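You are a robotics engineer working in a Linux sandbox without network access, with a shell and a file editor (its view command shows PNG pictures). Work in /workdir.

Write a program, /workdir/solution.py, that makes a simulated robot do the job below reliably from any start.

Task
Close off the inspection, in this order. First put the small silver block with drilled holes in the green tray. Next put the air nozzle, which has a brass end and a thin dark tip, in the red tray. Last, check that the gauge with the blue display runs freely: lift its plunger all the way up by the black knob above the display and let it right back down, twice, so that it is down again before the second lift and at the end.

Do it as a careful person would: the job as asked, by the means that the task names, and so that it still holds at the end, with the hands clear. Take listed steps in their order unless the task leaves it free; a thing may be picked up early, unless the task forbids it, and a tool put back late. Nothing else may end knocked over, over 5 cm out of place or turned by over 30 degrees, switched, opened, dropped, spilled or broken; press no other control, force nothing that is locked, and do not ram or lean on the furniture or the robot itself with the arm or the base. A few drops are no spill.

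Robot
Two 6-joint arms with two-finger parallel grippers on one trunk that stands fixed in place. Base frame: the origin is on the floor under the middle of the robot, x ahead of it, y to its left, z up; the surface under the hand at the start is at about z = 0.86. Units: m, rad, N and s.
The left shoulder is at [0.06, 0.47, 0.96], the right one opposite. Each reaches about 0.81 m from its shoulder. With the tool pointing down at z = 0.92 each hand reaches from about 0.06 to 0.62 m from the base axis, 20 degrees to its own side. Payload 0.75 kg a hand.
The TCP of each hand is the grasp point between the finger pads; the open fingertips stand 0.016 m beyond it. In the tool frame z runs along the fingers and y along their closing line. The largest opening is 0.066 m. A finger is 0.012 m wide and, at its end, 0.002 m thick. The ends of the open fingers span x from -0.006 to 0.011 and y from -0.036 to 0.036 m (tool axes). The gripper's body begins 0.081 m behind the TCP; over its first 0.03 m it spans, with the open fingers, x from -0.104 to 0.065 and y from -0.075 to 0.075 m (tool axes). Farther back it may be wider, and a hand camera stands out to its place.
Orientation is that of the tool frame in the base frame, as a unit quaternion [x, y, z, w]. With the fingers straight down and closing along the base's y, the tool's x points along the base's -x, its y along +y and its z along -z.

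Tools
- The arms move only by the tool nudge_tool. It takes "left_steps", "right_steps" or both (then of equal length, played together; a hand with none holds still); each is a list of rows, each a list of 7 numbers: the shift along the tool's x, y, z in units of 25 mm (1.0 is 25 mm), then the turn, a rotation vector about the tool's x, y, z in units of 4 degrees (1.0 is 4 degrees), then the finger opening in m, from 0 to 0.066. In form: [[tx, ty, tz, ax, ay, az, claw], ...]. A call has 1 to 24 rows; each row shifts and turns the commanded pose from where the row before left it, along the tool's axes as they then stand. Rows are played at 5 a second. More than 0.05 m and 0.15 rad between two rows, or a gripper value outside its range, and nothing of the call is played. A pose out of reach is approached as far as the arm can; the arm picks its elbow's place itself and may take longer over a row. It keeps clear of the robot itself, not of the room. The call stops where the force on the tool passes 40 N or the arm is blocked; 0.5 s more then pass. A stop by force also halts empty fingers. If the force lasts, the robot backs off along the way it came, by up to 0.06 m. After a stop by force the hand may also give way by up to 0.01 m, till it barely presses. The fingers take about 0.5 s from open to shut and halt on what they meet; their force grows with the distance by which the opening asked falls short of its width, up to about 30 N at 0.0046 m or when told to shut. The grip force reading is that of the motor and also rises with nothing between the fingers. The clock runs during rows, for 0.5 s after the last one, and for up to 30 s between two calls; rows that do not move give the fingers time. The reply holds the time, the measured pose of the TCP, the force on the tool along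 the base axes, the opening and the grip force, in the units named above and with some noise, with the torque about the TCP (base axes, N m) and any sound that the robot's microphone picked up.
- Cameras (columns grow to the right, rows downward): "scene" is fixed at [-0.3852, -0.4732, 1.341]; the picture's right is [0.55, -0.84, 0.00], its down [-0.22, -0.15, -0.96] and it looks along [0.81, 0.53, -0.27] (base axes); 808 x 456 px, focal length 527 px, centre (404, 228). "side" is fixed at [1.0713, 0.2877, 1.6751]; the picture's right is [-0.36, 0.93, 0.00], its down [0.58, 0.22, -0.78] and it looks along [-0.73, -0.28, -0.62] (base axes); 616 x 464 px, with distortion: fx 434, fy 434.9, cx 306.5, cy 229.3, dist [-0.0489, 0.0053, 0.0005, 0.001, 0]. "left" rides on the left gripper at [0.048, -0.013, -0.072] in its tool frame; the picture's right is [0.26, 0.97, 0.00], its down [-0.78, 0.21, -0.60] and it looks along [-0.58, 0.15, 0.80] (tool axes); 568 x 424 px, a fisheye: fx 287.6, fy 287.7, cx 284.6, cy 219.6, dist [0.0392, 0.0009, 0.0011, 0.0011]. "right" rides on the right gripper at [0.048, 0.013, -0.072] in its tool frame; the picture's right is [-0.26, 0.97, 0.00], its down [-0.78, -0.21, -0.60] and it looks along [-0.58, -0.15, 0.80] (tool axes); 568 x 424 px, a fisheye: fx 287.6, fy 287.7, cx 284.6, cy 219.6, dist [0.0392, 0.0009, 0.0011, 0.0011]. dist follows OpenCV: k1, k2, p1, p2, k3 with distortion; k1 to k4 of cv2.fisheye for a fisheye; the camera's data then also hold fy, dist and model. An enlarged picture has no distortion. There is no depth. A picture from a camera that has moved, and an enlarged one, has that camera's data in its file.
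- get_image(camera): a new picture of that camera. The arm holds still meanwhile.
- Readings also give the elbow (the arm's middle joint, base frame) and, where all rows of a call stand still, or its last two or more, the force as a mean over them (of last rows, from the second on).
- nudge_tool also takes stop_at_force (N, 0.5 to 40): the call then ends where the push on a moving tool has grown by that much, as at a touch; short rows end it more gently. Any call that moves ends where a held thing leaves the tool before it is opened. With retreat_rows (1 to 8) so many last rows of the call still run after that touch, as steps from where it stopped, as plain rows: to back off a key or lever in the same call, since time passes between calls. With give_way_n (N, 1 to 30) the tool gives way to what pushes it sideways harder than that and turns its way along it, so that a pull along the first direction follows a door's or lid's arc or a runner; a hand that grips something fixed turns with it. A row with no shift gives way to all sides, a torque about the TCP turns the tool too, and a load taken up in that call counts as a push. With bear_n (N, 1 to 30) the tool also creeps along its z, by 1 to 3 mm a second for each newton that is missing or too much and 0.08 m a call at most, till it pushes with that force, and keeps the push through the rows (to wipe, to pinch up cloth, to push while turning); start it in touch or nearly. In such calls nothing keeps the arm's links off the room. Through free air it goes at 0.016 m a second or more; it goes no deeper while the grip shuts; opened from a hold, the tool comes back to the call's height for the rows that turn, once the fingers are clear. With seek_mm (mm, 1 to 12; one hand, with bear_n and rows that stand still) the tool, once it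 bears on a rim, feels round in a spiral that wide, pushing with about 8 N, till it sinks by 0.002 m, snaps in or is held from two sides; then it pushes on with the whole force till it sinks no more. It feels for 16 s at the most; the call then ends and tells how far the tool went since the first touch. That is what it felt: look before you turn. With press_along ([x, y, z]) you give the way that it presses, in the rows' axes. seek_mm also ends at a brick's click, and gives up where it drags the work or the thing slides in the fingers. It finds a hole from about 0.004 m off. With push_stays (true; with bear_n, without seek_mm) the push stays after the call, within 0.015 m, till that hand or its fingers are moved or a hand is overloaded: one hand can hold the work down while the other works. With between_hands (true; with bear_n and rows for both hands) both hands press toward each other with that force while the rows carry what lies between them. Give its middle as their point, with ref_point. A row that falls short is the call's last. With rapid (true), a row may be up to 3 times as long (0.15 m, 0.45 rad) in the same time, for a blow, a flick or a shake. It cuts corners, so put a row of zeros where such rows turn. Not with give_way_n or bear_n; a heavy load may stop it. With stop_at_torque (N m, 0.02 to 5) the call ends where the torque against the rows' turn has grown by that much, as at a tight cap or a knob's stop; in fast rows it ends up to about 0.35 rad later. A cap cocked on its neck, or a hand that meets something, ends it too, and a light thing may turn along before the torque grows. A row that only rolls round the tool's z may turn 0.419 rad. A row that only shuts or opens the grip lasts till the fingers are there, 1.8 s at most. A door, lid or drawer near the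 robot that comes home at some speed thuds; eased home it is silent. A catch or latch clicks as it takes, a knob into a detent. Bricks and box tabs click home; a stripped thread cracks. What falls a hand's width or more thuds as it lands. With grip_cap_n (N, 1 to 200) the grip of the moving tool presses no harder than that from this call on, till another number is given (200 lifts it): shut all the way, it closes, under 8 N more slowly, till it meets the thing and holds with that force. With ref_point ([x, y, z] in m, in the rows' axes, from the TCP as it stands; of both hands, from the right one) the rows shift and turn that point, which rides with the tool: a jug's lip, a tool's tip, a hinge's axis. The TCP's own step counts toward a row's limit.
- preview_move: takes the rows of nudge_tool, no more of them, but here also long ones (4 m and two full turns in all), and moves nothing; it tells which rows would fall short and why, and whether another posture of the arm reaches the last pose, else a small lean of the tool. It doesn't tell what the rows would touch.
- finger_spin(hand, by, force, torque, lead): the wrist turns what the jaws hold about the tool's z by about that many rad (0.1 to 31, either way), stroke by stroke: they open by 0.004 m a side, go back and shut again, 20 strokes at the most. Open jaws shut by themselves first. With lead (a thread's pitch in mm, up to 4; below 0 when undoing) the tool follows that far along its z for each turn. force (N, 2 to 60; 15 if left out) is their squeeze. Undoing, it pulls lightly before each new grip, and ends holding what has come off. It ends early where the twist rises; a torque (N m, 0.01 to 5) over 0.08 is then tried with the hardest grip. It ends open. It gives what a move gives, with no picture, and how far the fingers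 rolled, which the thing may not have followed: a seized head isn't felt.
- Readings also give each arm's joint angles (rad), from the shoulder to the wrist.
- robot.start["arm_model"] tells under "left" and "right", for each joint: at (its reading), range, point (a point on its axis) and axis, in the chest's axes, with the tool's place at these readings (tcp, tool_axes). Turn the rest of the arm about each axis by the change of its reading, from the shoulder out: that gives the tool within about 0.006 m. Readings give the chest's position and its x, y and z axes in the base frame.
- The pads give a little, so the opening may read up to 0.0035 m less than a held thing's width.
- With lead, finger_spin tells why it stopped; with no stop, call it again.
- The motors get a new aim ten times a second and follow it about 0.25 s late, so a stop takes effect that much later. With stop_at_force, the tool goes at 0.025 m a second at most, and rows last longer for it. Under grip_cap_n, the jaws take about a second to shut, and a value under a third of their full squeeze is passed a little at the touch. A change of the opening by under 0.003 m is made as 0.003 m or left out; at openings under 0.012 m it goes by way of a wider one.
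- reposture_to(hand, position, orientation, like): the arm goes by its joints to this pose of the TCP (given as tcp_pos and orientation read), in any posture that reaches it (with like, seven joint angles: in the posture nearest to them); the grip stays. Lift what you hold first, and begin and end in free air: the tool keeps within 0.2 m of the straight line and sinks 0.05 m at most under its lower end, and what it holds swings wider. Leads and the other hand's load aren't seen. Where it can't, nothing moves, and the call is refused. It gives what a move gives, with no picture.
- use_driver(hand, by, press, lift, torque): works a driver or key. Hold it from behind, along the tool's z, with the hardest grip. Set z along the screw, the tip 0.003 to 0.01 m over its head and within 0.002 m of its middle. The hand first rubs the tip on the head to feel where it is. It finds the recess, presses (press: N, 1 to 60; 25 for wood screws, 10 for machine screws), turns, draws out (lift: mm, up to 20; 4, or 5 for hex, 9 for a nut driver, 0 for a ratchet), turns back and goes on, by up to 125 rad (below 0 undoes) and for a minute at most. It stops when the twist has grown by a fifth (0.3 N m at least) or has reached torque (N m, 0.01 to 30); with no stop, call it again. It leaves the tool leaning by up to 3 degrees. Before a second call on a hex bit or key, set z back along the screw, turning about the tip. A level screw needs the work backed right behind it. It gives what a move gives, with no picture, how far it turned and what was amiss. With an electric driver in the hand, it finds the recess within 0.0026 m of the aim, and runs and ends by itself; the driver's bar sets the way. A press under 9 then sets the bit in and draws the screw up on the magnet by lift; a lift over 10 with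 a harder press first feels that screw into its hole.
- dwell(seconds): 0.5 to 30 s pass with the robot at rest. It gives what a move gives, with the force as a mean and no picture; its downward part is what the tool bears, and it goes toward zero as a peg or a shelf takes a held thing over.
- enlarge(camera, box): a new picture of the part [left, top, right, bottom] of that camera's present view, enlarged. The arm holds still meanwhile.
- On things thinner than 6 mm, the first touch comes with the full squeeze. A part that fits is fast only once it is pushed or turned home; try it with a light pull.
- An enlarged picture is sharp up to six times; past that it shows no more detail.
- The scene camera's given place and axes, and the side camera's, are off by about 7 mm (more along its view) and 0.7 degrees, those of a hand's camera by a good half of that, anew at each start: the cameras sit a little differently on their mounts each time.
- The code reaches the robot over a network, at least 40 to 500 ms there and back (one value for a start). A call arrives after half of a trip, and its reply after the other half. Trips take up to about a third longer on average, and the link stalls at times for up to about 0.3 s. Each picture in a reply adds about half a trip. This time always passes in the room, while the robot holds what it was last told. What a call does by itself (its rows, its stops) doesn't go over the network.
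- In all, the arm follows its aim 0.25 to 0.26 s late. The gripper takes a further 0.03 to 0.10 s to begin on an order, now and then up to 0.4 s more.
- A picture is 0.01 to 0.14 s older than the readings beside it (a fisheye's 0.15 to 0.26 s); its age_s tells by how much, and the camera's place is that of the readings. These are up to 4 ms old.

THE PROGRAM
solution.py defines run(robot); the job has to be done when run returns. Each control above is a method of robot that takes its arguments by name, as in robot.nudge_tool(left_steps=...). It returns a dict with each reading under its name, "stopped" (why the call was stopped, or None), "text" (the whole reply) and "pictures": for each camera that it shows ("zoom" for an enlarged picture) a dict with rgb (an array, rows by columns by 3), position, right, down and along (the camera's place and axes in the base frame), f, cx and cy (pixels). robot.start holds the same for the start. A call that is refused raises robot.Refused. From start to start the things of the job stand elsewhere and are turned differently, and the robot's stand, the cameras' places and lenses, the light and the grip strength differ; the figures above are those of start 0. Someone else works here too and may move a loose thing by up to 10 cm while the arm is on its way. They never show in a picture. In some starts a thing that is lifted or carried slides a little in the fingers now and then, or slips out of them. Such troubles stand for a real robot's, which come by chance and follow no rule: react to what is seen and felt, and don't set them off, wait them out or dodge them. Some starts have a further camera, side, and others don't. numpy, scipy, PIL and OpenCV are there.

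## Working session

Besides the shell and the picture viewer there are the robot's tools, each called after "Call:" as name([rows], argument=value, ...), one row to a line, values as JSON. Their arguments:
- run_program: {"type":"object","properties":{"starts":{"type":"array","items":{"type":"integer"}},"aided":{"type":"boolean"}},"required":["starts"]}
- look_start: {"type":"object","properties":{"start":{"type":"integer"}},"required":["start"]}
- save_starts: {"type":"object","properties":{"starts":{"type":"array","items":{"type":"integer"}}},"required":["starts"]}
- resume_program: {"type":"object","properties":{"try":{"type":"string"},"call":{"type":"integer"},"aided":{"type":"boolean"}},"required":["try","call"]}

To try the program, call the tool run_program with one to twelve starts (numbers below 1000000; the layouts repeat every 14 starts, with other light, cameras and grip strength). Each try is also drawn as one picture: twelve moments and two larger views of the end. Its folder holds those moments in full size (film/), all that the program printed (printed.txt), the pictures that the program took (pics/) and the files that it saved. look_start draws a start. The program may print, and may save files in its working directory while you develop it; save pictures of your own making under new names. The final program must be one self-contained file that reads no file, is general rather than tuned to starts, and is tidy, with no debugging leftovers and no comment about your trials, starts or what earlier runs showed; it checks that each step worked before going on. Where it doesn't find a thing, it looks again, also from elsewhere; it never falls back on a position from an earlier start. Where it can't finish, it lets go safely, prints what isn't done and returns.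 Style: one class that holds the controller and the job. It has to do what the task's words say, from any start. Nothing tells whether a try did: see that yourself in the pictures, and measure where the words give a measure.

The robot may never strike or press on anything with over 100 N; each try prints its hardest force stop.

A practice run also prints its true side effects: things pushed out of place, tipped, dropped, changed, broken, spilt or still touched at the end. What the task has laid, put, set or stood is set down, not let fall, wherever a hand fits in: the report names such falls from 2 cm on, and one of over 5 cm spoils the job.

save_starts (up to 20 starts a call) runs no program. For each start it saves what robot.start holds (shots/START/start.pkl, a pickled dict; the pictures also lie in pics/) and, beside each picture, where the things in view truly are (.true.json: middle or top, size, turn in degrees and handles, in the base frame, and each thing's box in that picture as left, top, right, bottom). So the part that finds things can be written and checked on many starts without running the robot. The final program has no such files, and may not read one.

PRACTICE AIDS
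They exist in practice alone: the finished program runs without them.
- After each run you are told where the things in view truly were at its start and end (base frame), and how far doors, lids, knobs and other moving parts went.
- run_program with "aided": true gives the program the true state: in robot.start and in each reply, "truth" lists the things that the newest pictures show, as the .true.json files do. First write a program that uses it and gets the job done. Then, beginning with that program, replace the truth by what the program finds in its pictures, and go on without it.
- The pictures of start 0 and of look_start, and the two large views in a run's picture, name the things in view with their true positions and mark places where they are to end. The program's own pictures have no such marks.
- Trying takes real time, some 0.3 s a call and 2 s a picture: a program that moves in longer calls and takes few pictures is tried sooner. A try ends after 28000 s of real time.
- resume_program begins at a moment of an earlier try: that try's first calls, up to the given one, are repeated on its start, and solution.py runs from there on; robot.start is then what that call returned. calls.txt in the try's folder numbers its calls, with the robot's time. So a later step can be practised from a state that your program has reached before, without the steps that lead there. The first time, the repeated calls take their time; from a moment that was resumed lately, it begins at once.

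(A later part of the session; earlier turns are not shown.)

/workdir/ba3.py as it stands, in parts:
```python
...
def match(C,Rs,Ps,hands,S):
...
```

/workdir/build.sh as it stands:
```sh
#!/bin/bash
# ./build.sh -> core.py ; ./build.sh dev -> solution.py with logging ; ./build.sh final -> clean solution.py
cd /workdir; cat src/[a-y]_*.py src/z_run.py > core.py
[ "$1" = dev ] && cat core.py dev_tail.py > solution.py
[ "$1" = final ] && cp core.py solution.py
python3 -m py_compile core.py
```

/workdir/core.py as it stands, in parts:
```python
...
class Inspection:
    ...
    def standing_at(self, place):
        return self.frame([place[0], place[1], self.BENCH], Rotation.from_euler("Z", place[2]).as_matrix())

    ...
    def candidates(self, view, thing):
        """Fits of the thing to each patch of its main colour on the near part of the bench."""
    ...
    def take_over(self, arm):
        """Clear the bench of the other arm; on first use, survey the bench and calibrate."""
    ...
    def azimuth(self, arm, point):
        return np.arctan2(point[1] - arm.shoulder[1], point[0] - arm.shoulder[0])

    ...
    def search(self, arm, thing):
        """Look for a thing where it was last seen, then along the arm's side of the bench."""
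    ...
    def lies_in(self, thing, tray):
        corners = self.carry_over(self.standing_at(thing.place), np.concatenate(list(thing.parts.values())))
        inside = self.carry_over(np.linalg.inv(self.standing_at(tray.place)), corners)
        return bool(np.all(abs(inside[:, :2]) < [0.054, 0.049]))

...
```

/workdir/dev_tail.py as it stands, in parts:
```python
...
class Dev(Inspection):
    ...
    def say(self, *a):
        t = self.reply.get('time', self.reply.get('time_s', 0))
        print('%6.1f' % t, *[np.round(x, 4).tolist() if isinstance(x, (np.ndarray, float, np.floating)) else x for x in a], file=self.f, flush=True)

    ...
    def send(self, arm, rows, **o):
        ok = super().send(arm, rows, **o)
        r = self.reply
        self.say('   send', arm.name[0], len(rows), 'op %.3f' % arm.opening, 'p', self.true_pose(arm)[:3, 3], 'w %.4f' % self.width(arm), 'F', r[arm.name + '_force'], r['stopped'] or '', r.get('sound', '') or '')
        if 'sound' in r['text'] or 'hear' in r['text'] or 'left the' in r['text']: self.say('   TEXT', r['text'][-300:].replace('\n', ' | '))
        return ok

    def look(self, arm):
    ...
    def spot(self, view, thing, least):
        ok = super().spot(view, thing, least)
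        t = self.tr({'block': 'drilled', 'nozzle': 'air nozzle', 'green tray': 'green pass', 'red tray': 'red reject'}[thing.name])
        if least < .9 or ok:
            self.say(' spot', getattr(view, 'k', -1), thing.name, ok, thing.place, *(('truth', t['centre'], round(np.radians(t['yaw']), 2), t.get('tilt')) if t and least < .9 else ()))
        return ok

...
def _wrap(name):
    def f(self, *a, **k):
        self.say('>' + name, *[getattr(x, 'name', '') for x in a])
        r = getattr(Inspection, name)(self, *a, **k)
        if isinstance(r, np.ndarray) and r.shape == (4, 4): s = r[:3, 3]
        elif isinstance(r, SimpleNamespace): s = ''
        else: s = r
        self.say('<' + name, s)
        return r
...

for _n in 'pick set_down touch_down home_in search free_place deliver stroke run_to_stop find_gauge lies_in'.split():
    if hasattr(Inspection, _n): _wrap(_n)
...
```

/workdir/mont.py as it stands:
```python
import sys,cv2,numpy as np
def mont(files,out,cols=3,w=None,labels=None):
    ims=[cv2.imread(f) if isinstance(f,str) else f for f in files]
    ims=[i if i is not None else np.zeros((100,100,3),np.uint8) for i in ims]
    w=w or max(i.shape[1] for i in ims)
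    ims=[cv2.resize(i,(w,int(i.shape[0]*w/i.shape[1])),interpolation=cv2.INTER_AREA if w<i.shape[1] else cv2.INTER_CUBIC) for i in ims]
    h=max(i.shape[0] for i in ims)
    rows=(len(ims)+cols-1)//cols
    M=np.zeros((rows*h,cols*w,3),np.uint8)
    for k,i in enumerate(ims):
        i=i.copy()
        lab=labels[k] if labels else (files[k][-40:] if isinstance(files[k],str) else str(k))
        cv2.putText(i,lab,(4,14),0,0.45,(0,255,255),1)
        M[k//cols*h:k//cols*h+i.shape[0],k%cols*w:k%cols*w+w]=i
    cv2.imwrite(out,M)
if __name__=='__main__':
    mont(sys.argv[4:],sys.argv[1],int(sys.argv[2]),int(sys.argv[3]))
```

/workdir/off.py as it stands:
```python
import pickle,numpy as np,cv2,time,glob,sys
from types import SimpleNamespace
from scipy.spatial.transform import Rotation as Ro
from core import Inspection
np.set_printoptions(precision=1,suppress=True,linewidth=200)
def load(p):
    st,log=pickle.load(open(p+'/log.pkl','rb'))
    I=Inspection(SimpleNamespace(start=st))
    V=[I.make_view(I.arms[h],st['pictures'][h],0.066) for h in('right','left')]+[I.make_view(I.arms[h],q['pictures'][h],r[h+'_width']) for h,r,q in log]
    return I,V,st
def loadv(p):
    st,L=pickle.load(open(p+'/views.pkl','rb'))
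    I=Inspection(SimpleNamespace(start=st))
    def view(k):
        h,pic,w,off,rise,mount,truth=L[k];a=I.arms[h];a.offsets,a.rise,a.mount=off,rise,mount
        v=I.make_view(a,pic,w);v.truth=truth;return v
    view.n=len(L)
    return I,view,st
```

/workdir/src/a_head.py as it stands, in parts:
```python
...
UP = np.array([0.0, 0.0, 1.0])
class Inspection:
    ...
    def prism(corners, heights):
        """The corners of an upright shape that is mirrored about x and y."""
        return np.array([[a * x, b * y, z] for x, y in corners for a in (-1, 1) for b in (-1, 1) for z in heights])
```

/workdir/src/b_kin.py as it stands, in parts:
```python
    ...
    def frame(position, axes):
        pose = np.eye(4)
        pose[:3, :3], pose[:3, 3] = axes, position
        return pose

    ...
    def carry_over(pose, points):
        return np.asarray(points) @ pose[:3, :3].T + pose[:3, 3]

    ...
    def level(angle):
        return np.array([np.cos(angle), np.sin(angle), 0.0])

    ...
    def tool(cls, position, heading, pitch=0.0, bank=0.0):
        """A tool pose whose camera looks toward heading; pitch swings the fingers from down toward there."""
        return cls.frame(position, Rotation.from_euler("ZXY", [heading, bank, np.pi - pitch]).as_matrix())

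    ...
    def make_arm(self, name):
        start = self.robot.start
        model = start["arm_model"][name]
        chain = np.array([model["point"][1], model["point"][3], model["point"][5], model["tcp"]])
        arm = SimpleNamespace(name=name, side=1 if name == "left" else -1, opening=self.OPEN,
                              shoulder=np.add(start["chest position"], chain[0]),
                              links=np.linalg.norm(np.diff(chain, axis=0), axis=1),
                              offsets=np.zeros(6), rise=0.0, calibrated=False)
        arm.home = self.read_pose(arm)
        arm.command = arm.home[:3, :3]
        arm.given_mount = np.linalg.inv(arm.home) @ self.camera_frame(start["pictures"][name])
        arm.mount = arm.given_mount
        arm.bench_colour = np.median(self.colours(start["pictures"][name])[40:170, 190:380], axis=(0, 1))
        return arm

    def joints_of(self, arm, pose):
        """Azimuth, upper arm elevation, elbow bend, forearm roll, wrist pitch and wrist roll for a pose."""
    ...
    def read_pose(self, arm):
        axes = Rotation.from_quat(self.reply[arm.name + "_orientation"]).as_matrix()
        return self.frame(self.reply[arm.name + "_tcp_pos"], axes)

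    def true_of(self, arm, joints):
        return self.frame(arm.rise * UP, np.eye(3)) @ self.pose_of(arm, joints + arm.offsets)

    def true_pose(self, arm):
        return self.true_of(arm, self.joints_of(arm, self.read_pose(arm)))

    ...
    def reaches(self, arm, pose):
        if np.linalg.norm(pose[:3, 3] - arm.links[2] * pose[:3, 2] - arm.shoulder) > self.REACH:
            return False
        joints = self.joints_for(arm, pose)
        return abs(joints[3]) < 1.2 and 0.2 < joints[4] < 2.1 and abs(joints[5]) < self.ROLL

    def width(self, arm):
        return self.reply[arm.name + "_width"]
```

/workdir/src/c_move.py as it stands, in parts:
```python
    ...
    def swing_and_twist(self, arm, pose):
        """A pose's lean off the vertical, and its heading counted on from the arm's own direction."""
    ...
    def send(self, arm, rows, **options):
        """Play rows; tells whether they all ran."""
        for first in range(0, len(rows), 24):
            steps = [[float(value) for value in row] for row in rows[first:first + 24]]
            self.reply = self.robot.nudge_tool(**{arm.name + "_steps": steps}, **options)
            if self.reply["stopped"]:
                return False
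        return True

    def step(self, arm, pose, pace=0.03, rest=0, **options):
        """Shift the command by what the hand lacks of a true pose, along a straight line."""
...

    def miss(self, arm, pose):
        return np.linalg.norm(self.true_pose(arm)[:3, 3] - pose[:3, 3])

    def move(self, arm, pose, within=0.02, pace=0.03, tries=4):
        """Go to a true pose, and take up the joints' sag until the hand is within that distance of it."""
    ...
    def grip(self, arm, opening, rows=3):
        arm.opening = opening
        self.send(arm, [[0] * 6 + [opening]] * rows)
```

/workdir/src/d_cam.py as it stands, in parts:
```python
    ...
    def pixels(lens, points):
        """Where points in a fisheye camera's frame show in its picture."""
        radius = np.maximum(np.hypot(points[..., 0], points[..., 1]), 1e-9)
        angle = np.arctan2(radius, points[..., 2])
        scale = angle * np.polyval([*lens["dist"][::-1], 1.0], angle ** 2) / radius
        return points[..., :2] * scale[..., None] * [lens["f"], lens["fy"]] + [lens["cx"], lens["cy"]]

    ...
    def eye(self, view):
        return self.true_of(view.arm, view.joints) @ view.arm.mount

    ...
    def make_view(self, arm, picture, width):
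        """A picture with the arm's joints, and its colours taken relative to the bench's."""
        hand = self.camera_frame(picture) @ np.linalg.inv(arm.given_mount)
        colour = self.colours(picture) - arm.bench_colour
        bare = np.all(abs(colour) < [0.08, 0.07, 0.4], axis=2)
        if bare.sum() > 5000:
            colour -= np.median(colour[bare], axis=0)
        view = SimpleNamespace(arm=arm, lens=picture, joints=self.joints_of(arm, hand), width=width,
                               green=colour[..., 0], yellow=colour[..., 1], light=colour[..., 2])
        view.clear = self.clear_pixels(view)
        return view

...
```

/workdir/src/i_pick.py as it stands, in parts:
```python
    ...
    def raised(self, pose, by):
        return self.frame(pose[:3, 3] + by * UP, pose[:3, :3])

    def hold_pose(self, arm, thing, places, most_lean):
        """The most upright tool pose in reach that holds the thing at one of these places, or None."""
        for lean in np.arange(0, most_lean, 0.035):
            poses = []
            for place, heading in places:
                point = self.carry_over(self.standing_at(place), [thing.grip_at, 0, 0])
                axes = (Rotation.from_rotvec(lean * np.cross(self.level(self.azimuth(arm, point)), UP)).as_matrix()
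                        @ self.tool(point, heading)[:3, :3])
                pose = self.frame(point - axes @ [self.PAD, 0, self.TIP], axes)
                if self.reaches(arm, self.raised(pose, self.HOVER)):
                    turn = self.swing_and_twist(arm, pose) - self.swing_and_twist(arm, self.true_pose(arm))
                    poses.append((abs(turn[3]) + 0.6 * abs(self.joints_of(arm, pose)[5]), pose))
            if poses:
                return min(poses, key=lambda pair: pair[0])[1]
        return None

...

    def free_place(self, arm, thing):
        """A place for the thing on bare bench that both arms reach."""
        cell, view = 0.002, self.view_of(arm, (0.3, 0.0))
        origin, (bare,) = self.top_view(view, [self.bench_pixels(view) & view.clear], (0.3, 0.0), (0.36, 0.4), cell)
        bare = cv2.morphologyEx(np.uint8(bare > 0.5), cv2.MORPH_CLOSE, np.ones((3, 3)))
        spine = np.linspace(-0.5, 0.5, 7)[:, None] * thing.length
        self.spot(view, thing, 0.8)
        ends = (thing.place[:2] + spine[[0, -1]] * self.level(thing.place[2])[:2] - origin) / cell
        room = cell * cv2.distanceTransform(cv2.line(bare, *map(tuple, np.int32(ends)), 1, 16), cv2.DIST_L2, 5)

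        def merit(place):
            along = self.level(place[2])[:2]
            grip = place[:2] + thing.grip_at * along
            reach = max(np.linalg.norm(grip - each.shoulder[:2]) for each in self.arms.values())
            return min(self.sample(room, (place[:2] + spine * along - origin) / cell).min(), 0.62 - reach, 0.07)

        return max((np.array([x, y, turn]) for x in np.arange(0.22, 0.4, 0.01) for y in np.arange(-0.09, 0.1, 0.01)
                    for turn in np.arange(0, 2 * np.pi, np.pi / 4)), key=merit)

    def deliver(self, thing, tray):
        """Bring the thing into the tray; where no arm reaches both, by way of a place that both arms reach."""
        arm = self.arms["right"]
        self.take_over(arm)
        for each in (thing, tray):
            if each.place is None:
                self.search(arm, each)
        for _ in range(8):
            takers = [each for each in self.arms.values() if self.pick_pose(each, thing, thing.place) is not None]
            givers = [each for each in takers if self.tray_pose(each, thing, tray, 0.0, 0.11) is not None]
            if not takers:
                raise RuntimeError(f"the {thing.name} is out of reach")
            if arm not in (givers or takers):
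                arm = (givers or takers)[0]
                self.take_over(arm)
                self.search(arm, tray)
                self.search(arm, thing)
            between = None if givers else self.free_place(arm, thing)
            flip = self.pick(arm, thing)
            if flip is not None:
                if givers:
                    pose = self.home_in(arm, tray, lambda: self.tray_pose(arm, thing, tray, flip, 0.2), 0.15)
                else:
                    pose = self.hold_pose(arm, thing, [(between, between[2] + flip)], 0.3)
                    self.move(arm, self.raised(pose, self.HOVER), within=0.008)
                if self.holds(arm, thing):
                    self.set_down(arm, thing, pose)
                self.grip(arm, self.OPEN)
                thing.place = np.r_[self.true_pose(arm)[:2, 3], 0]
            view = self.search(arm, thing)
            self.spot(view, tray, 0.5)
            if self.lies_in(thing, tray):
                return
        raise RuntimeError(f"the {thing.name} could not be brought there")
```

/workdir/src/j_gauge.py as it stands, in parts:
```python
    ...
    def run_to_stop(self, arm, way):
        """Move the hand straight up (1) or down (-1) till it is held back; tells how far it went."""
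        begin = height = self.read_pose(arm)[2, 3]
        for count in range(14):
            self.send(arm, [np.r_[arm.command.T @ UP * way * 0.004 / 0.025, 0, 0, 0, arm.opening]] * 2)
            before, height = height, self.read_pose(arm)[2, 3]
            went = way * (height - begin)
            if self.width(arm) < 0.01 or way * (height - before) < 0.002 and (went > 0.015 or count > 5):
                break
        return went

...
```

View /workdir/v/a.png

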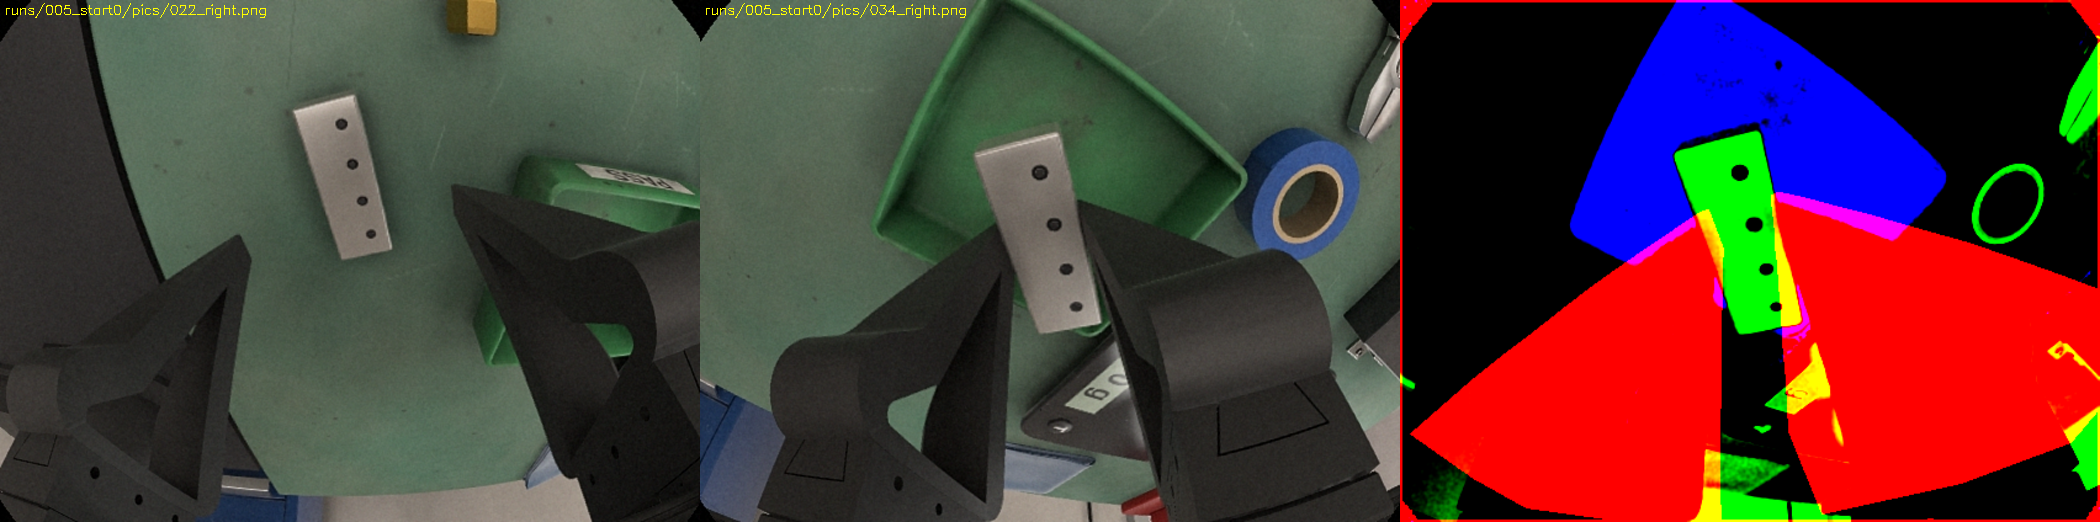

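```bash
cd /workdir && python3 - <<'E'
s=open('src/i_pick.py').read()
a=s.index('    def hold_pose');b=s.index('    def free_place')
s=s[:a]+'''    def hold_pose(self, arm, places, station, flips, most_lean):
        """The most upright tool pose in reach that grips a thing so far along its length at one of these places."""
        for lean in np.arange(0, most_lean, 0.035):
            poses = []
            for place in places:
                point = self.carry_over(self.standing_at(place), [station, 0, 0])
                tilt = Rotation.from_rotvec(lean * np.cross(self.level(self.azimuth(arm, point)), UP)).as_matrix()
                for flip in flips:
                    axes = tilt @ self.tool(point, place[2] + flip)[:3, :3]
                    pose = self.frame(point - axes @ [self.PAD, 0, self.TIP], axes)
                    if self.reaches(arm, self.raised(pose, self.HOVER)):
                        turn = self.swing_and_twist(arm, pose) - self.swing_and_twist(arm, self.true_pose(arm))
                        poses.append((abs(turn[3]) + 0.6 * abs(self.joints_of(arm, pose)[5]), pose))
            if poses:
                return min(poses, key=lambda pair: pair[0])[1]
        return None

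    def pick_pose(self, arm, thing):
        return self.hold_pose(arm, [thing.place], thing.grip_at, (0, np.pi), 0.3)

    def put_pose(self, arm, places):
        return self.hold_pose(arm, places, arm.station, (arm.flip,), 0.3)

    def diagonals(self, thing, tray):
        """The places at which the thing lies along a diagonal of the tray."""
        turns = tray.place[2] + np.array([0.74, -0.74, np.pi + 0.74, np.pi - 0.74])
        return [np.r_[tray.place[:2] + thing.bias * self.level(turn)[:2], turn] for turn in turns]

    def home_in(self, arm, thing, aim, least_shown):
        """Hover over the pose that aim gives, till a close look at the thing leaves that pose as it is."""
        pose = aim()
        for _ in range(5):
            if pose is None:
                break
            self.move(arm, self.raised(pose, self.HOVER), within=0.008)
            view = self.look(arm)
            if arm.held and not self.see_held(arm, view) or not self.spot(view, thing, least_shown):
                break
            before, pose = pose, aim()
            if pose is not None and np.linalg.norm(pose[:3, 3] - before[:3, 3]) < 0.012 and \\
                    pose[:3, 0] @ before[:3, 0] > 0.98:
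                return pose
        return None

    def see_held(self, arm, view):
        """Note how the thing sits in the fingers and blank it out of the view; tells whether it is still there."""
        thing, hand = arm.held, self.true_pose(arm)
        if not self.holds(arm, thing):
            return False
        between = self.carry_over(hand, [self.PAD, 0, self.TIP])
        view.sunk = between[2] - self.BENCH
        if self.spot(view, thing, 0.4) and np.linalg.norm(thing.place[:2] - between[:2]) < thing.length / 2:
            arm.station = (between[:2] - thing.place[:2]) @ self.level(thing.place[2])[:2]
            arm.flip = 0.0 if hand[:3, 0] @ self.level(thing.place[2]) < 0 else np.pi
        view.sunk = 0.0
        for x in np.linspace(-0.75, 0.75, 9) * thing.length:
            box = self.prism([(0.1 * thing.length, thing.width / 2 + 0.004)], [0.0, self.TIP]) + [x, 0, 0]
            outline = self.pixels(view.lens, self.carry_over(np.linalg.inv(arm.mount), box))
            cv2.fillConvexPoly(view.clear, cv2.convexHull(np.int32(outline)), 0)
        return True

    def touch_down(self, arm, pose):
        """Lower the hand toward a pose till it rests on something; tells how much higher that is."""
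        gap, lost = self.true_pose(arm)[2, 3] - pose[2, 3], 0.0
        while gap > -0.01 and lost < (0.003 if gap < 0.005 else 0.02):
            stride = 0.012 if gap > 0.018 else 0.005
            self.step(arm, self.raised(pose, gap - stride), pace=0.006)
            before, gap = gap, self.true_pose(arm)[2, 3] - pose[2, 3]
            lost = lost + stride - (before - gap) if before - gap < stride / 2 else 0.0
        self.shift(arm, (lost + 0.002) * UP)
        return gap

    def lift_off(self, arm):
        self.move(arm, self.raised(self.true_pose(arm), self.HOVER), within=0.006, pace=0.012, tries=3)

    def holds(self, arm, thing):
        return thing.width - 0.006 < self.width(arm) < thing.width + 0.006

    def pick(self, arm, thing):
        """Take the thing up; tells whether the hand has it."""
        pose = self.home_in(arm, thing, lambda: self.pick_pose(arm, thing), 0.6)
        if pose is None:
            return False
        arm.opening = thing.width + 0.02
        if self.touch_down(arm, pose) < 0.008:
            self.grip(arm, 0.0)
        if self.holds(arm, thing):
            arm.held, arm.station = thing, thing.grip_at
            arm.flip = 0.0 if pose[:3, 0] @ self.level(thing.place[2]) < 0 else np.pi
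        else:
            self.grip(arm, thing.width + 0.02)
        self.lift_off(arm)
        return arm.held is not None

    def set_down(self, arm, pose):
        """Lower what the hand holds at a pose and let it go; of a thing that has slipped out, note where."""
        thing = arm.held
        if self.holds(arm, thing):
            self.move(arm, self.raised(pose, self.HOVER), within=0.015)
        if self.holds(arm, thing):
            self.touch_down(arm, pose)
            self.grip(arm, thing.width + 0.01)
            self.lift_off(arm)
        thing.place, arm.held = np.r_[self.true_pose(arm)[:2, 3], thing.place[2]], None

'''+s[b:]
a=s.index('        for _ in range(8):')
s=s[:a]+'''        for _ in range(8):
            takers = [each for each in self.arms.values() if self.pick_pose(each, thing) is not None]
            givers = [each for each in takers
                      if self.hold_pose(each, self.diagonals(thing, tray), thing.grip_at, (0, np.pi), 0.11) is not None]
            if not takers:
                raise RuntimeError(f"the {thing.name} is out of reach")
            if arm not in (givers or takers):
                arm = (givers or takers)[0]
                self.take_over(arm)
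                self.search(arm, tray)
                self.search(arm, thing)
            between = None if givers else self.free_place(arm, thing)
            if self.pick(arm, thing):
                pose, origin = None, thing.place
                if givers:
                    pose = self.home_in(arm, tray, lambda: self.put_pose(arm, self.diagonals(thing, tray)), 0.15)
                if pose is None:
                    pose = self.put_pose(arm, [origin if givers else between])
                self.set_down(arm, pose)
            arm.opening = self.OPEN
            view = self.search(arm, thing)
            if givers and not self.spot(view, tray, 0.5):
                self.search(arm, tray)
            if self.lies_in(thing, tray):
                return
        raise RuntimeError(f"the {thing.name} could not be brought there")

'''
open('src/i_pick.py','w').write(s)
s=open('src/b_kin.py').read()
s=s.replace("offsets=np.zeros(6), rise=0.0, calibrated=False)","offsets=np.zeros(6), rise=0.0, calibrated=False, held=None, station=0.0, flip=0.0)")
open('src/b_kin.py','w').write(s)
s=open('src/d_cam.py').read()
s=s.replace("return self.true_of(view.arm, view.joints) @ view.arm.mount","return self.raised(self.true_of(view.arm, view.joints), -view.sunk) @ view.arm.mount")
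s=s.replace("joints=self.joints_of(arm, hand), width=width,","joints=self.joints_of(arm, hand), width=width, sunk=0.0,")
open('src/d_cam.py','w').write(s)
s=open('src/c_move.py').read()
s=s.replace('''            if self.reply["stopped"]:
                return False
''','''            if self.reply["stopped"]:
                arm.command = self.read_pose(arm)[:3, :3]
                return False
''')
s=s.replace('''    def miss(self''','''    def shift(self, arm, by, count=1):
        return self.send(arm, [np.r_[arm.command.T @ by / count / 0.025, 0, 0, 0, arm.opening]] * count)

    def miss(self''')
open('src/c_move.py','w').write(s)
s=open('src/j_gauge.py').read()
s=s.replace("self.send(arm, [np.r_[arm.command.T @ UP * way * 0.004 / 0.025, 0, 0, 0, arm.opening]] * 2)","self.shift(arm, way * 0.008 * UP, 2)")
open('src/j_gauge.py','w').write(s)
s=open('dev_tail.py').read()
s=s.replace("'pick set_down","'see_held pick set_down").replace("        self.say('<' + name, s)","        self.say('<' + name, s, *((a[0].station, a[0].flip) if name == 'see_held' else ()))")
open('dev_tail.py','w').write(s)
E
./build.sh dev
```

```text
(no output)
```

Call:
run_program(starts=[0], aided=true)

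```text
start 0: the program ran to its end; ended at 238 s after 199 calls; force stops 1, the hardest at 40 N; side effects: none; picture: runs/006_start0/film.png
truly, at the start (base frame, m): drilled aluminium block middle [0.297, -0.226, 0.866], turned 103.0 degrees; green pass tray middle [0.419, -0.267, 0.875], turned 178.0 degrees; brass air nozzle middle [0.337, -0.122, 0.867], turned 92.0 degrees; red reject tray middle [0.34, 0.121, 0.875], turned 24.0 degrees; gauge plunger middle [0.7, -0.19, 0.985], slid to -0.0 (shut 0.0, open 0.04); parts scale tare button middle [0.514, -0.415, 0.879], slid to -0.0 (shut 0.0, open 0.002); scorched ring middle [0.51, 0.36, 0.863], turned -90.0 degrees; blue rag middle [0.549, -0.544, 0.863], its own corners [[0.49, -0.495, 0.861], [0.489, -0.5, 0.863], [0.491, -0.501, 0.865], [0.494, -0.496, 0.866]], 27% lying open; socket screw middle [0.485, 0.279, 0.865], turned -102.0 degrees; scorched ring middle [0.56, 0.348, 0.863], turned -90.0 degrees; spring clip middle [0.515, 0.696, 0.866], turned -85.0 degrees; parts scale middle [0.6, -0.36, 0.869], turned -90.0 degrees; socket screw middle [0.572, 0.298, 0.865], turned -21.0 degrees; socket screw middle [0.537, 0.254, 0.865], turned -66.0 degrees; spring clip middle [0.532, 0.698, 0.866], turned 88.0 degrees; push-in fitting middle [0.67, 0.49, 0.91], turned -90.0 degrees
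truly, at the end (base frame, m): drilled aluminium block middle [0.417, -0.27, 0.87], turned 135.0 degrees; green pass tray middle [0.414, -0.271, 0.875], turned 178.0 degrees; brass air nozzle middle [0.341, 0.124, 0.871], turned -19.0 degrees; red reject tray middle [0.339, 0.123, 0.875], turned 23.0 degrees; gauge plunger middle [0.7, -0.19, 0.985], slid to -0.0 (shut 0.0, open 0.04); parts scale tare button middle [0.514, -0.415, 0.879], slid to -0.0 (shut 0.0, open 0.002); scorched ring middle [0.51, 0.36, 0.863], turned -90.0 degrees; socket screw middle [0.485, 0.279, 0.865], turned -102.0 degrees; blue rag middle [0.549, -0.544, 0.863], its own corners [[0.49, -0.495, 0.861], [0.489, -0.5, 0.863], [0.491, -0.501, 0.865], [0.494, -0.496, 0.866]], 27% lying open; scorched ring middle [0.56, 0.348, 0.863], turned -90.0 degrees; socket screw middle [0.537, 0.254, 0.865], turned -66.0 degrees; socket screw middle [0.572, 0.298, 0.865], turned -21.0 degrees; spring clip middle [0.515, 0.696, 0.866], turned -85.0 degrees; parts scale middle [0.6, -0.36, 0.869], turned -90.0 degrees; spring clip middle [0.532, 0.698, 0.866], turned 88.0 degrees; push-in fitting middle [0.67, 0.49, 0.91], turned -90.0 degrees
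truly, parts that move: gauge plunger slides from 0 (shut) to 40 (open) mm: -0 at the start, -0 to 40 on the way, -0 at the end; parts scale tare button slides from 0 (shut) to 2 (open) mm: -0 at the start, -0 to -0 on the way, -0 at the end; throttle knob turns from -90 (shut) to 90 (open) degrees: 90 at the start, 90 to 90 on the way, 90 at the end; test cylinder rod slides from 0 (shut) to 60 (open) mm: 0 at the start, 0 to 0 on the way, 0 at the end; hand valve lever turns from -20 (shut) to 20 (open) degrees: -20 at the start, -20 to -20 on the way, -20 at the end
The inspection is closed off.
```

```bash
cd /workdir && cat > show.py <<'E'
import sys,re
# compact view of dev.txt: show.py run [t0 t1]
L=open(sys.argv[1]+'/dev.txt').read().splitlines()
t0,t1=(float(sys.argv[2]),float(sys.argv[3])) if len(sys.argv)>3 else (0,1e9)
for l in L:
    if not t0<=float(l[:6])<=t1:continue
    m=re.match(r'\s*(\S+)\s+send (\w) (\d+) op (\S+) p \[(.*?)\] w (\S+) F \[(.*?)\](.*)',l)
    if m:
        if len(sys.argv)<=3 and not m[8].strip():continue
        p=[round(float(x)*1000) for x in m[5].split(',')];F=[round(float(x)) for x in m[7].split(',')]
        print(m[1],m[2],'n'+m[3],*p,'w%.0f'%(float(m[6])*1000),'F',*F,m[8].strip()[:60])
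    elif 'look' in l or re.search(r'>(touch|see_held|lies|home|run_to)',l):continue
    else:print(re.sub(r'(\.\d{3})\d+',r'\1',l.strip()).replace(', ',' '))
E
python3 show.py runs/006_start0 23 300
```

```text
23.7 r n8 304 -235 915 w66 F 10 11 -2 
24.6 r n1 304 -236 914 w66 F 10 10 -2 
24.6  spot 5 block True [0.303 -0.232 1.776] truth [0.297 -0.226 0.866] 1.8 0
24.6 <home_in [0.304 -0.235 0.876]
26.1 r n3 304 -235 906 w42 F 8 8 1 
27.3 r n3 305 -234 901 w42 F 2 3 5 
28.6 r n3 304 -235 890 w42 F 0 1 6 
29.5 r n1 304 -235 885 w42 F 1 1 6 
30.3 r n1 304 -236 880 w42 F 1 1 7 
31.1 r n1 304 -235 876 w42 F 1 1 10 
32.0 r n1 305 -235 876 w43 F 1 1 24 
32.9 r n1 304 -235 876 w42 F 0 1 5 
32.9 <touch_down 0.000
34.3 r n3 304 -236 876 w21 F 0 2 5 
35.8 r n4 301 -239 908 w21 F 2 1 -10 
36.9 r n2 304 -236 923 w21 F 2 2 -10 
36.9 <pick True
38.5 r n5 424 -275 932 w21 F -12 -7 -2 
39.5 r n1 424 -278 923 w21 F -13 -7 -2 
40.3 r n1 424 -278 923 w21 F -10 -5 0 
40.3  spot 6 block True [0.422 -0.275 2.362] truth [0.416 -0.267 0.914] 2.36 0
40.3 <see_held True 0.000 3.141
40.3  spot 6 green tray True [0.425 -0.277 -0.064] truth [0.419 -0.267 0.875] 3.11 0
40.3 <home_in [0.427 -0.279 0.876]
40.3 >set_down right
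41.5 r n1 426 -278 922 w21 F -12 -6 -2 
42.8 r n3 430 -280 914 w21 F 1 0 6 
44.0 r n3 429 -280 903 w21 F 2 0 7 
45.3 r n3 425 -280 891 w21 F 2 1 6 
46.1 r n1 426 -278 886 w21 F 0 1 4 
47.0 r n1 428 -278 880 w21 F 1 1 5 
47.9 r n1 428 -278 879 w21 F 3 1 15 
48.7 r n1 428 -278 879 w21 F -4 -2 2 
48.7 <touch_down 0.002
50.1 r n3 427 -279 879 w32 F -10 -4 1 
51.5 r n4 425 -281 909 w32 F 2 1 -8 
52.6 r n2 428 -279 923 w32 F 1 1 -8 
52.6 <set_down None
52.6 >search right block
55.2 r n10 431 -278 1074 w66 F -2 0 -8 
56.1 r n1 431 -278 1075 w66 F -3 -2 -7 
56.1  spot 7 block True [0.423 -0.28 2.328] truth [0.417 -0.27 0.87] 2.36 0
56.1 <search
56.1  spot 7 green tray True [0.419 -0.281 -0.056] truth [0.414 -0.271 0.875] 3.11 0
56.1 <lies_in True
56.1 <deliver None
56.1 >deliver nozzle red tray
56.1 >search right red tray
59.1 r n10 289 -19 1077 w66 F -11 -20 -12 
60.0 r n1 289 -18 1078 w66 F -9 -21 -12 
60.0  spot 8 red tray True [0.351 0.111 0.386] truth [0.34 0.121 0.875] 0.42 0
60.0 <search
60.0 >free_place right nozzle
61.2 r n1 290 -18 1070 w66 F -9 -16 -8 
62.0 r n1 290 -18 1070 w66 F -8 -16 -9 
62.0  spot 9 nozzle True [0.346 -0.130 1.57] truth [0.337 -0.122 0.867] 1.61 3
62.0 <free_place [0.32 -0.04 5.497]
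62.0 >pick right nozzle
64.3 r n7 346 -150 911 w66 F 12 14 -2 
65.2 r n1 347 -150 919 w66 F 7 8 -4 
66.0 r n1 348 -150 919 w66 F 7 8 -5 
66.0  spot 10 nozzle True [0.346 -0.127 1.578] truth [0.337 -0.122 0.867] 1.61 3
66.0 <home_in [0.346 -0.145 0.876]
67.5 r n3 349 -145 915 w34 F 8 8 2 
68.7 r n3 346 -146 911 w34 F 3 2 5 
69.8 r n2 344 -146 900 w34 F -5 -7 3 
71.0 r n3 348 -143 890 w34 F 0 2 5 
71.8 r n1 346 -147 883 w34 F 3 2 5 
72.7 r n1 347 -146 879 w34 F -1 -1 5 
73.7 r n1 347 -146 876 w34 F -1 -1 10 
74.5 r n1 347 -146 876 w34 F 4 5 20 
75.4 r n1 347 -146 876 w34 F 2 1 10 
75.4 <touch_down 0.000
76.8 r n3 345 -146 876 w13 F -2 -1 8 
78.2 r n4 342 -148 902 w13 F 1 1 -9 
79.3 r n2 345 -145 921 w13 F 0 2 -9 
79.3 <pick True
79.3 >set_down right
83.5 r n18 312 -28 936 w13 F -8 -16 -4 
84.8 r n3 308 -26 925 w13 F -9 -16 -4 
86.1 r n3 307 -25 916 w13 F 2 1 5 
87.5 r n3 306 -27 903 w13 F 1 2 5 
88.8 r n3 306 -28 892 w13 F 0 3 6 
89.6 r n1 307 -28 886 w13 F 1 3 5 
90.5 r n1 307 -29 879 w13 F -10 -16 -1 
91.4 r n1 307 -28 877 w13 F -6 -10 5 
92.3 r n1 308 -27 877 w13 F -10 -17 -2 
92.3 <touch_down 0.001
93.7 r n3 308 -27 877 w23 F -1 -1 3 
95.3 r n4 307 -29 904 w23 F 0 1 -8 
96.4 r n2 309 -26 922 w23 F 1 1 -8 
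96.4 <set_down None
96.4 >search right nozzle
100.0 r n15 300 -39 1071 w66 F 2 2 -8 
100.9 r n1 300 -39 1073 w66 F 8 14 4 
100.9  spot 11 nozzle True [0.321 -0.036 5.472] truth [0.312 -0.029 0.867] -0.79 32
100.9 <search
100.9 <lies_in False
104.8 r n15 298 -468 1176 w66 F 0 1 -8 
107.0 l n8 267 242 1160 w66 F -8 10 -12 
107.9 l n1 267 241 1160 w66 F -7 9 -12 
110.0 l n5 270 100 1158 w66 F -11 20 -16 
110.8 l n1 270 100 1158 w66 F -11 20 -18 
113.1 l n7 387 253 1134 w66 F 18 -12 13 
113.9 l n1 387 254 1134 w66 F 17 -11 12 
117.0 l n11 318 204 998 w66 F 13 -12 2 
117.9 l n1 318 204 998 w66 F 9 -7 0 
122.0 l n16 299 153 1011 w66 F -9 12 -5 
122.8 l n1 299 153 1011 w66 F -8 13 -4 
122.8 calib left True [0.1 -0.3 0.4 2.2 1.4 2.3] rise 0.000 mount [-0.004 -0.001 0.004]
122.8  spot 12 nozzle True [0.316 -0.024 5.536]
122.8  spot 13 nozzle True [0.314 -0.023 5.504]
122.8  spot 13 red tray True [0.340 0.127 0.418]
122.8  spot 14 nozzle True [0.315 -0.024 5.534]
122.8  spot 14 red tray True [0.341 0.127 0.426]
122.8  spot 15 nozzle True [0.315 -0.025 5.534]
122.8  spot 15 red tray True [0.339 0.127 0.426]
122.8  spot 16 red tray True [0.340 0.126 1.900]
122.8 >search left red tray
129.1 l n11 339 126 1068 w66 F -12 15 -10 
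129.9 l n1 339 126 1068 w66 F -12 14 -9 
129.9  spot 17 red tray True [0.340 0.126 0.418] truth [0.34 0.121 0.875] 0.42 0
129.9 <search
129.9 >search left nozzle
131.9 l n5 298 14 1062 w66 F -10 19 -8 
132.8 l n1 298 14 1062 w66 F -9 19 -7 
132.8  spot 18 nozzle True [0.314 -0.024 5.502] truth [0.312 -0.029 0.867] -0.79 32
132.8 <search
132.8 >pick left nozzle
134.8 l n5 303 -10 924 w66 F -8 19 -2 
135.7 l n1 302 -11 924 w66 F -6 12 1 
135.7  spot 19 nozzle True [0.315 -0.024 5.502] truth [0.312 -0.029 0.867] -0.79 32
135.7 <home_in [0.302 -0.011 0.876]
137.2 l n3 304 -13 914 w34 F -3 5 3 
138.4 l n3 302 -12 903 w34 F -1 2 4 
139.7 l n3 302 -12 892 w34 F 1 -4 6 
140.5 l n1 303 -11 886 w34 F 2 -3 6 
141.3 l n1 302 -11 880 w34 F -6 13 1 
142.2 l n1 302 -12 877 w34 F -2 2 9 
143.0 l n1 302 -12 877 w34 F 6 -11 16 
144.1 l n1 302 -12 877 w34 F -6 10 3 
144.1 <touch_down 0.000
145.5 l n3 302 -12 877 w13 F -2 3 5 
146.9 l n4 301 -10 904 w13 F -3 6 -7 
148.0 l n2 303 -12 914 w13 F 0 0 -9 
148.8 l n1 304 -14 926 w13 F 13 -23 1 
148.8 <pick True
150.5 l n5 324 128 931 w13 F 11 -16 -1 
151.3 l n1 325 131 929 w13 F 8 -11 2 
152.2 l n1 325 131 929 w13 F 6 -10 2 
152.2  spot 20 nozzle False [0.315 -0.024 5.502] truth [0.34 0.121 0.918] -0.33 32
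152.2 <see_held True -0.021 0.0
152.2  spot 20 red tray True [0.341 0.126 3.566] truth [0.34 0.121 0.875] 0.42 0
152.2 <home_in [0.326 0.131 0.876]
152.2 >set_down left
153.3 l n1 326 132 929 w13 F -2 0 0 
154.5 l n3 328 132 921 w13 F -7 9 -1 
155.8 l n3 330 130 910 w13 F -5 6 1 
157.0 l n3 328 131 899 w13 F 1 -1 6 
158.2 l n3 327 132 888 w13 F 2 -3 6 
159.1 l n1 326 132 883 w13 F 2 0 6 
159.9 l n1 327 132 881 w13 F 2 -4 14 
160.8 l n1 327 131 881 w13 F 4 -6 22 
161.6 l n1 326 132 881 w13 F -6 8 1 
161.6 <touch_down 0.004
162.9 l n3 326 133 881 w23 F -7 8 1 
164.3 l n4 324 135 908 w23 F 0 -1 -9 
165.5 l n2 326 133 927 w23 F 4 -5 -7 
165.5 <set_down None
165.5 >search left nozzle
167.1 l n5 326 130 1075 w66 F -3 5 -8 
168.0 l n1 326 130 1078 w66 F -4 6 -8 
168.0  spot 21 nozzle True [0.342 0.128 5.958] truth [0.341 0.124 0.871] -0.33 29
168.0 <search
168.0  spot 21 red tray True [0.339 0.129 3.558] truth [0.339 0.123 0.875] 0.4 0
168.0 <lies_in True
168.0 <deliver None
171.6 l n12 302 470 1162 w66 F 2 0 -9 
171.6 >find_gauge right
174.0 r n8 420 -304 1125 w66 F 0 0 6 
174.8 r n1 421 -303 1125 w66 F 0 -2 6 
174.8 <find_gauge [0.681 -0.208 0.994]
178.2 r n12 622 -237 1052 w66 F -14 -5 -2 
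179.0 r n1 622 -237 1052 w66 F -16 -5 -2 
179.0  gauge [0.697 -0.203 0.988] [0.710 -0.203 1.034] truth [[0.7 -0.19 1.042]] -0.0
180.3 r n2 652 -228 1053 w66 F -17 -4 0 
181.2 r n1 653 -228 1053 w66 F -15 -5 -2 
181.2  gauge [0.697 -0.203 0.989] [0.710 -0.203 1.035] truth [[0.7 -0.19 1.042]] -0.0
181.2 >stroke right
182.7 r n3 659 -226 1072 w50 F -18 -6 -4 
184.1 r n4 685 -216 1057 w50 F -19 -9 -5 
185.2 r n2 699 -210 1049 w50 F -22 -10 -6 
186.2 r n2 707 -205 1041 w50 F -21 -10 -4 
187.7 r n3 708 -205 1041 w21 F -12 -7 1 
188.8 r n2 708 -205 1044 w21 F -23 -13 -7 
189.8 r n2 708 -205 1051 w21 F -28 -12 -7 
190.8 r n2 708 -205 1057 w21 F -23 -12 -8 
191.9 r n2 708 -205 1067 w21 F -32 -14 -9 
192.9 r n2 708 -205 1072 w21 F -28 -12 -8 
194.3 r n2 708 -205 1079 w21 F 8 4 5 stopped in row 2 (right hand): the force on the tool passed 
195.4 r n2 708 -206 1081 w21 F -22 -9 -16 
195.4 <run_to_stop 0.040
196.4 r n2 708 -205 1077 w21 F 8 4 5 
197.5 r n2 708 -205 1069 w21 F 8 3 6 
198.5 r n2 708 -205 1060 w21 F 10 3 5 
199.6 r n2 708 -205 1050 w21 F 14 4 6 
200.6 r n2 708 -205 1043 w21 F 13 5 5 
201.6 r n2 708 -205 1040 w21 F 15 6 8 
202.7 r n2 708 -205 1040 w21 F 13 5 10 
202.7 <run_to_stop 0.040
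204.3 r n3 707 -205 1039 w66 F -12 -6 -2 
205.7 r n4 670 -219 1041 w66 F 22 8 2 
205.7 <stroke 0.040
206.9 r n2 638 -234 1057 w66 F 19 8 2 
207.7 r n1 638 -234 1056 w66 F 18 8 1 
207.7  gauge [0.697 -0.203 0.989] [0.710 -0.204 1.034] truth [[0.7 -0.19 1.042]] -0.0
207.7 >stroke right
209.3 r n3 653 -228 1093 w50 F -17 -7 -5 
210.9 r n5 684 -212 1058 w50 F -20 -8 -4 
212.0 r n2 698 -208 1047 w50 F -21 -8 -5 
213.1 r n2 708 -205 1041 w50 F -22 -9 -5 
214.5 r n3 708 -205 1041 w21 F -8 -3 3 
215.5 r n2 708 -205 1043 w21 F -19 -8 -6 
216.6 r n2 708 -205 1046 w21 F -15 -5 -7 
217.6 r n2 708 -205 1054 w21 F -17 -7 -8 
218.6 r n2 709 -205 1062 w21 F -19 -7 -8 
219.7 r n2 708 -205 1072 w21 F -20 -9 -9 
220.7 r n2 708 -205 1079 w21 F -17 -7 -11 
221.8 r n2 709 -205 1081 w21 F -24 -10 -16 
222.8 r n2 709 -205 1081 w21 F -30 -13 -19 
222.8 <run_to_stop 0.040
223.9 r n2 709 -205 1078 w21 F 12 6 6 
224.9 r n2 709 -205 1065 w21 F 17 8 6 
226.0 r n2 709 -205 1058 w21 F 13 7 6 
227.0 r n2 709 -205 1046 w21 F 18 9 4 
228.1 r n2 709 -205 1041 w21 F 16 7 6 
229.2 r n2 709 -205 1041 w21 F 16 8 6 
229.2 <run_to_stop 0.040
230.6 r n3 709 -205 1042 w66 F -10 -4 -6 
232.1 r n4 671 -222 1058 w66 F 21 10 3 
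232.1 <stroke 0.040
233.1 r n2 640 -234 1057 w66 F 19 8 1 
233.9 r n1 639 -235 1056 w66 F 19 8 1 
233.9  gauge [0.697 -0.203 0.989] [0.710 -0.203 1.035] truth [[0.7 -0.19 1.042]] -0.0
237.8 r n15 298 -470 1162 w66 F 2 1 -7 
```

View /workdir/runs/006_start0/film.png

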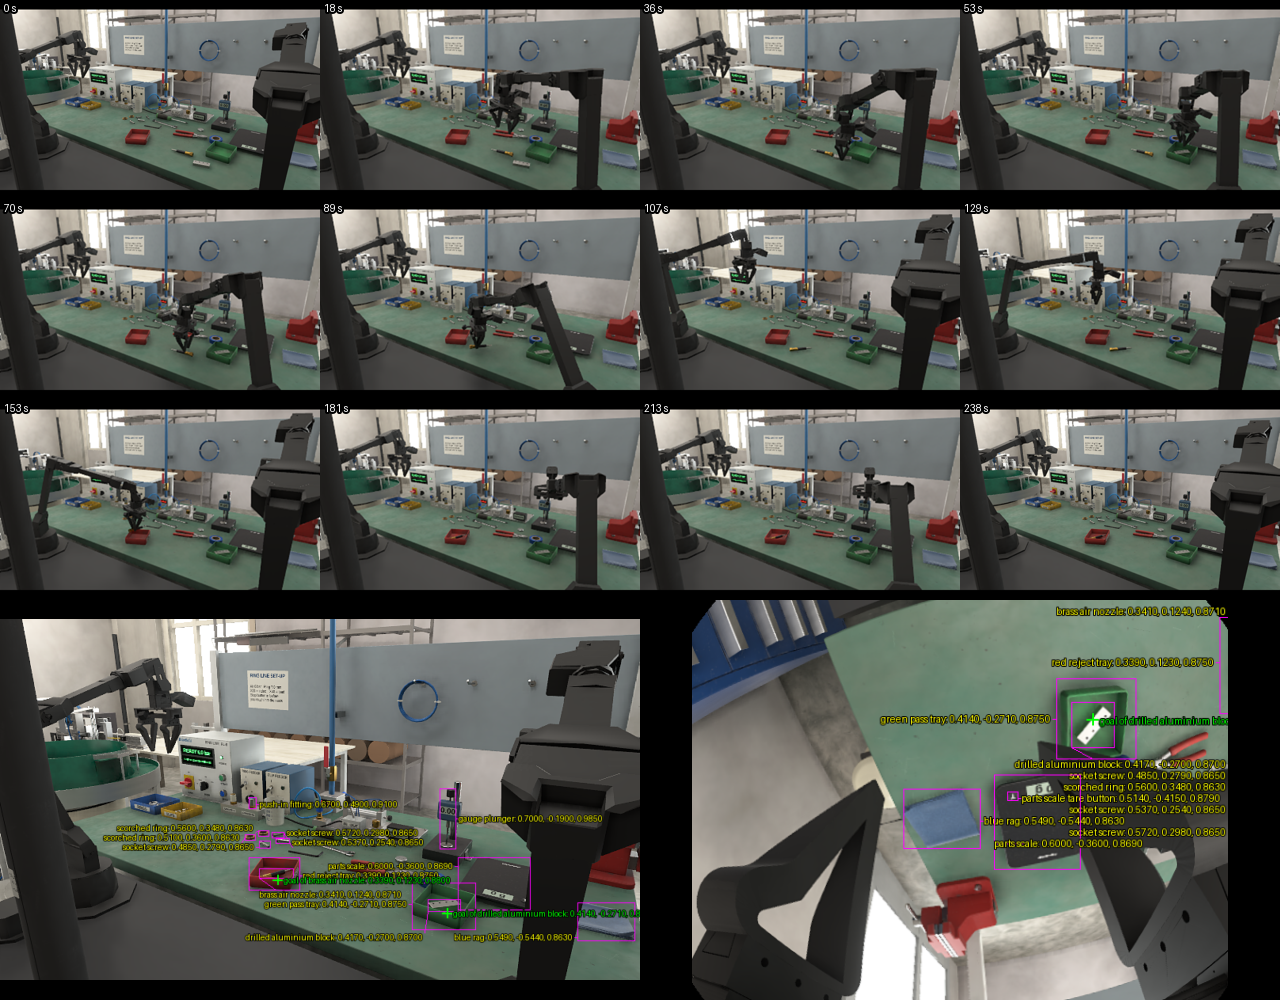

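```bash
cd /workdir
cat > vw.py <<'E'
from off import *
from mont import mont
# vw.py run cols w k...
I,view,st=loadv(sys.argv[1])
ks=[int(k) for k in sys.argv[4:]]
mont([view(k).lens['rgb'][...,::-1].copy() for k in ks],'v/a.png',int(sys.argv[2]),int(sys.argv[3]),[str(k) for k in ks])
E
python3 vw.py runs/006_start0 3 568 7 19 20 21 22 24
python3 - <<'E'
import sys;sys.path.insert(0,'/workdir')
from off import *
np.set_printoptions(precision=3)
I,view,st=loadv('/workdir/runs/006_start0')
v=view(20);v.sunk=.929-.876
for f in I.candidates(v,I.nozzle):print(f)
for k,th in((7,I.block),(7,I.green_tray),(21,I.nozzle),(21,I.red_tray),(19,I.nozzle)):
    print(k,th.name,max(I.candidates(view(k),th),key=lambda f:f.fit))
E
```

```text
namespace(place=array([0.343, 0.126, 5.944]), fit=np.float32(0.83486056), shown=np.float64(0.16583022197217676))
namespace(place=array([0.338, 0.137, 7.763]), fit=np.float32(0.0), shown=np.float64(0.0))
7 block namespace(place=array([ 0.423, -0.28 ,  2.328]), fit=np.float32(0.92728543), shown=np.float64(1.0))
7 green tray namespace(place=array([ 0.42 , -0.281, -0.056]), fit=np.float32(0.8216668), shown=np.float64(1.0))
21 nozzle namespace(place=array([0.342, 0.13 , 6.   ]), fit=np.float32(0.605373), shown=np.float64(1.0))
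21 red tray namespace(place=array([0.339, 0.129, 0.426]), fit=np.float32(0.90761024), shown=np.float64(1.0))
19 nozzle namespace(place=array([ 0.315, -0.024,  5.502]), fit=np.float32(0.7760143), shown=np.float64(1.0))
```

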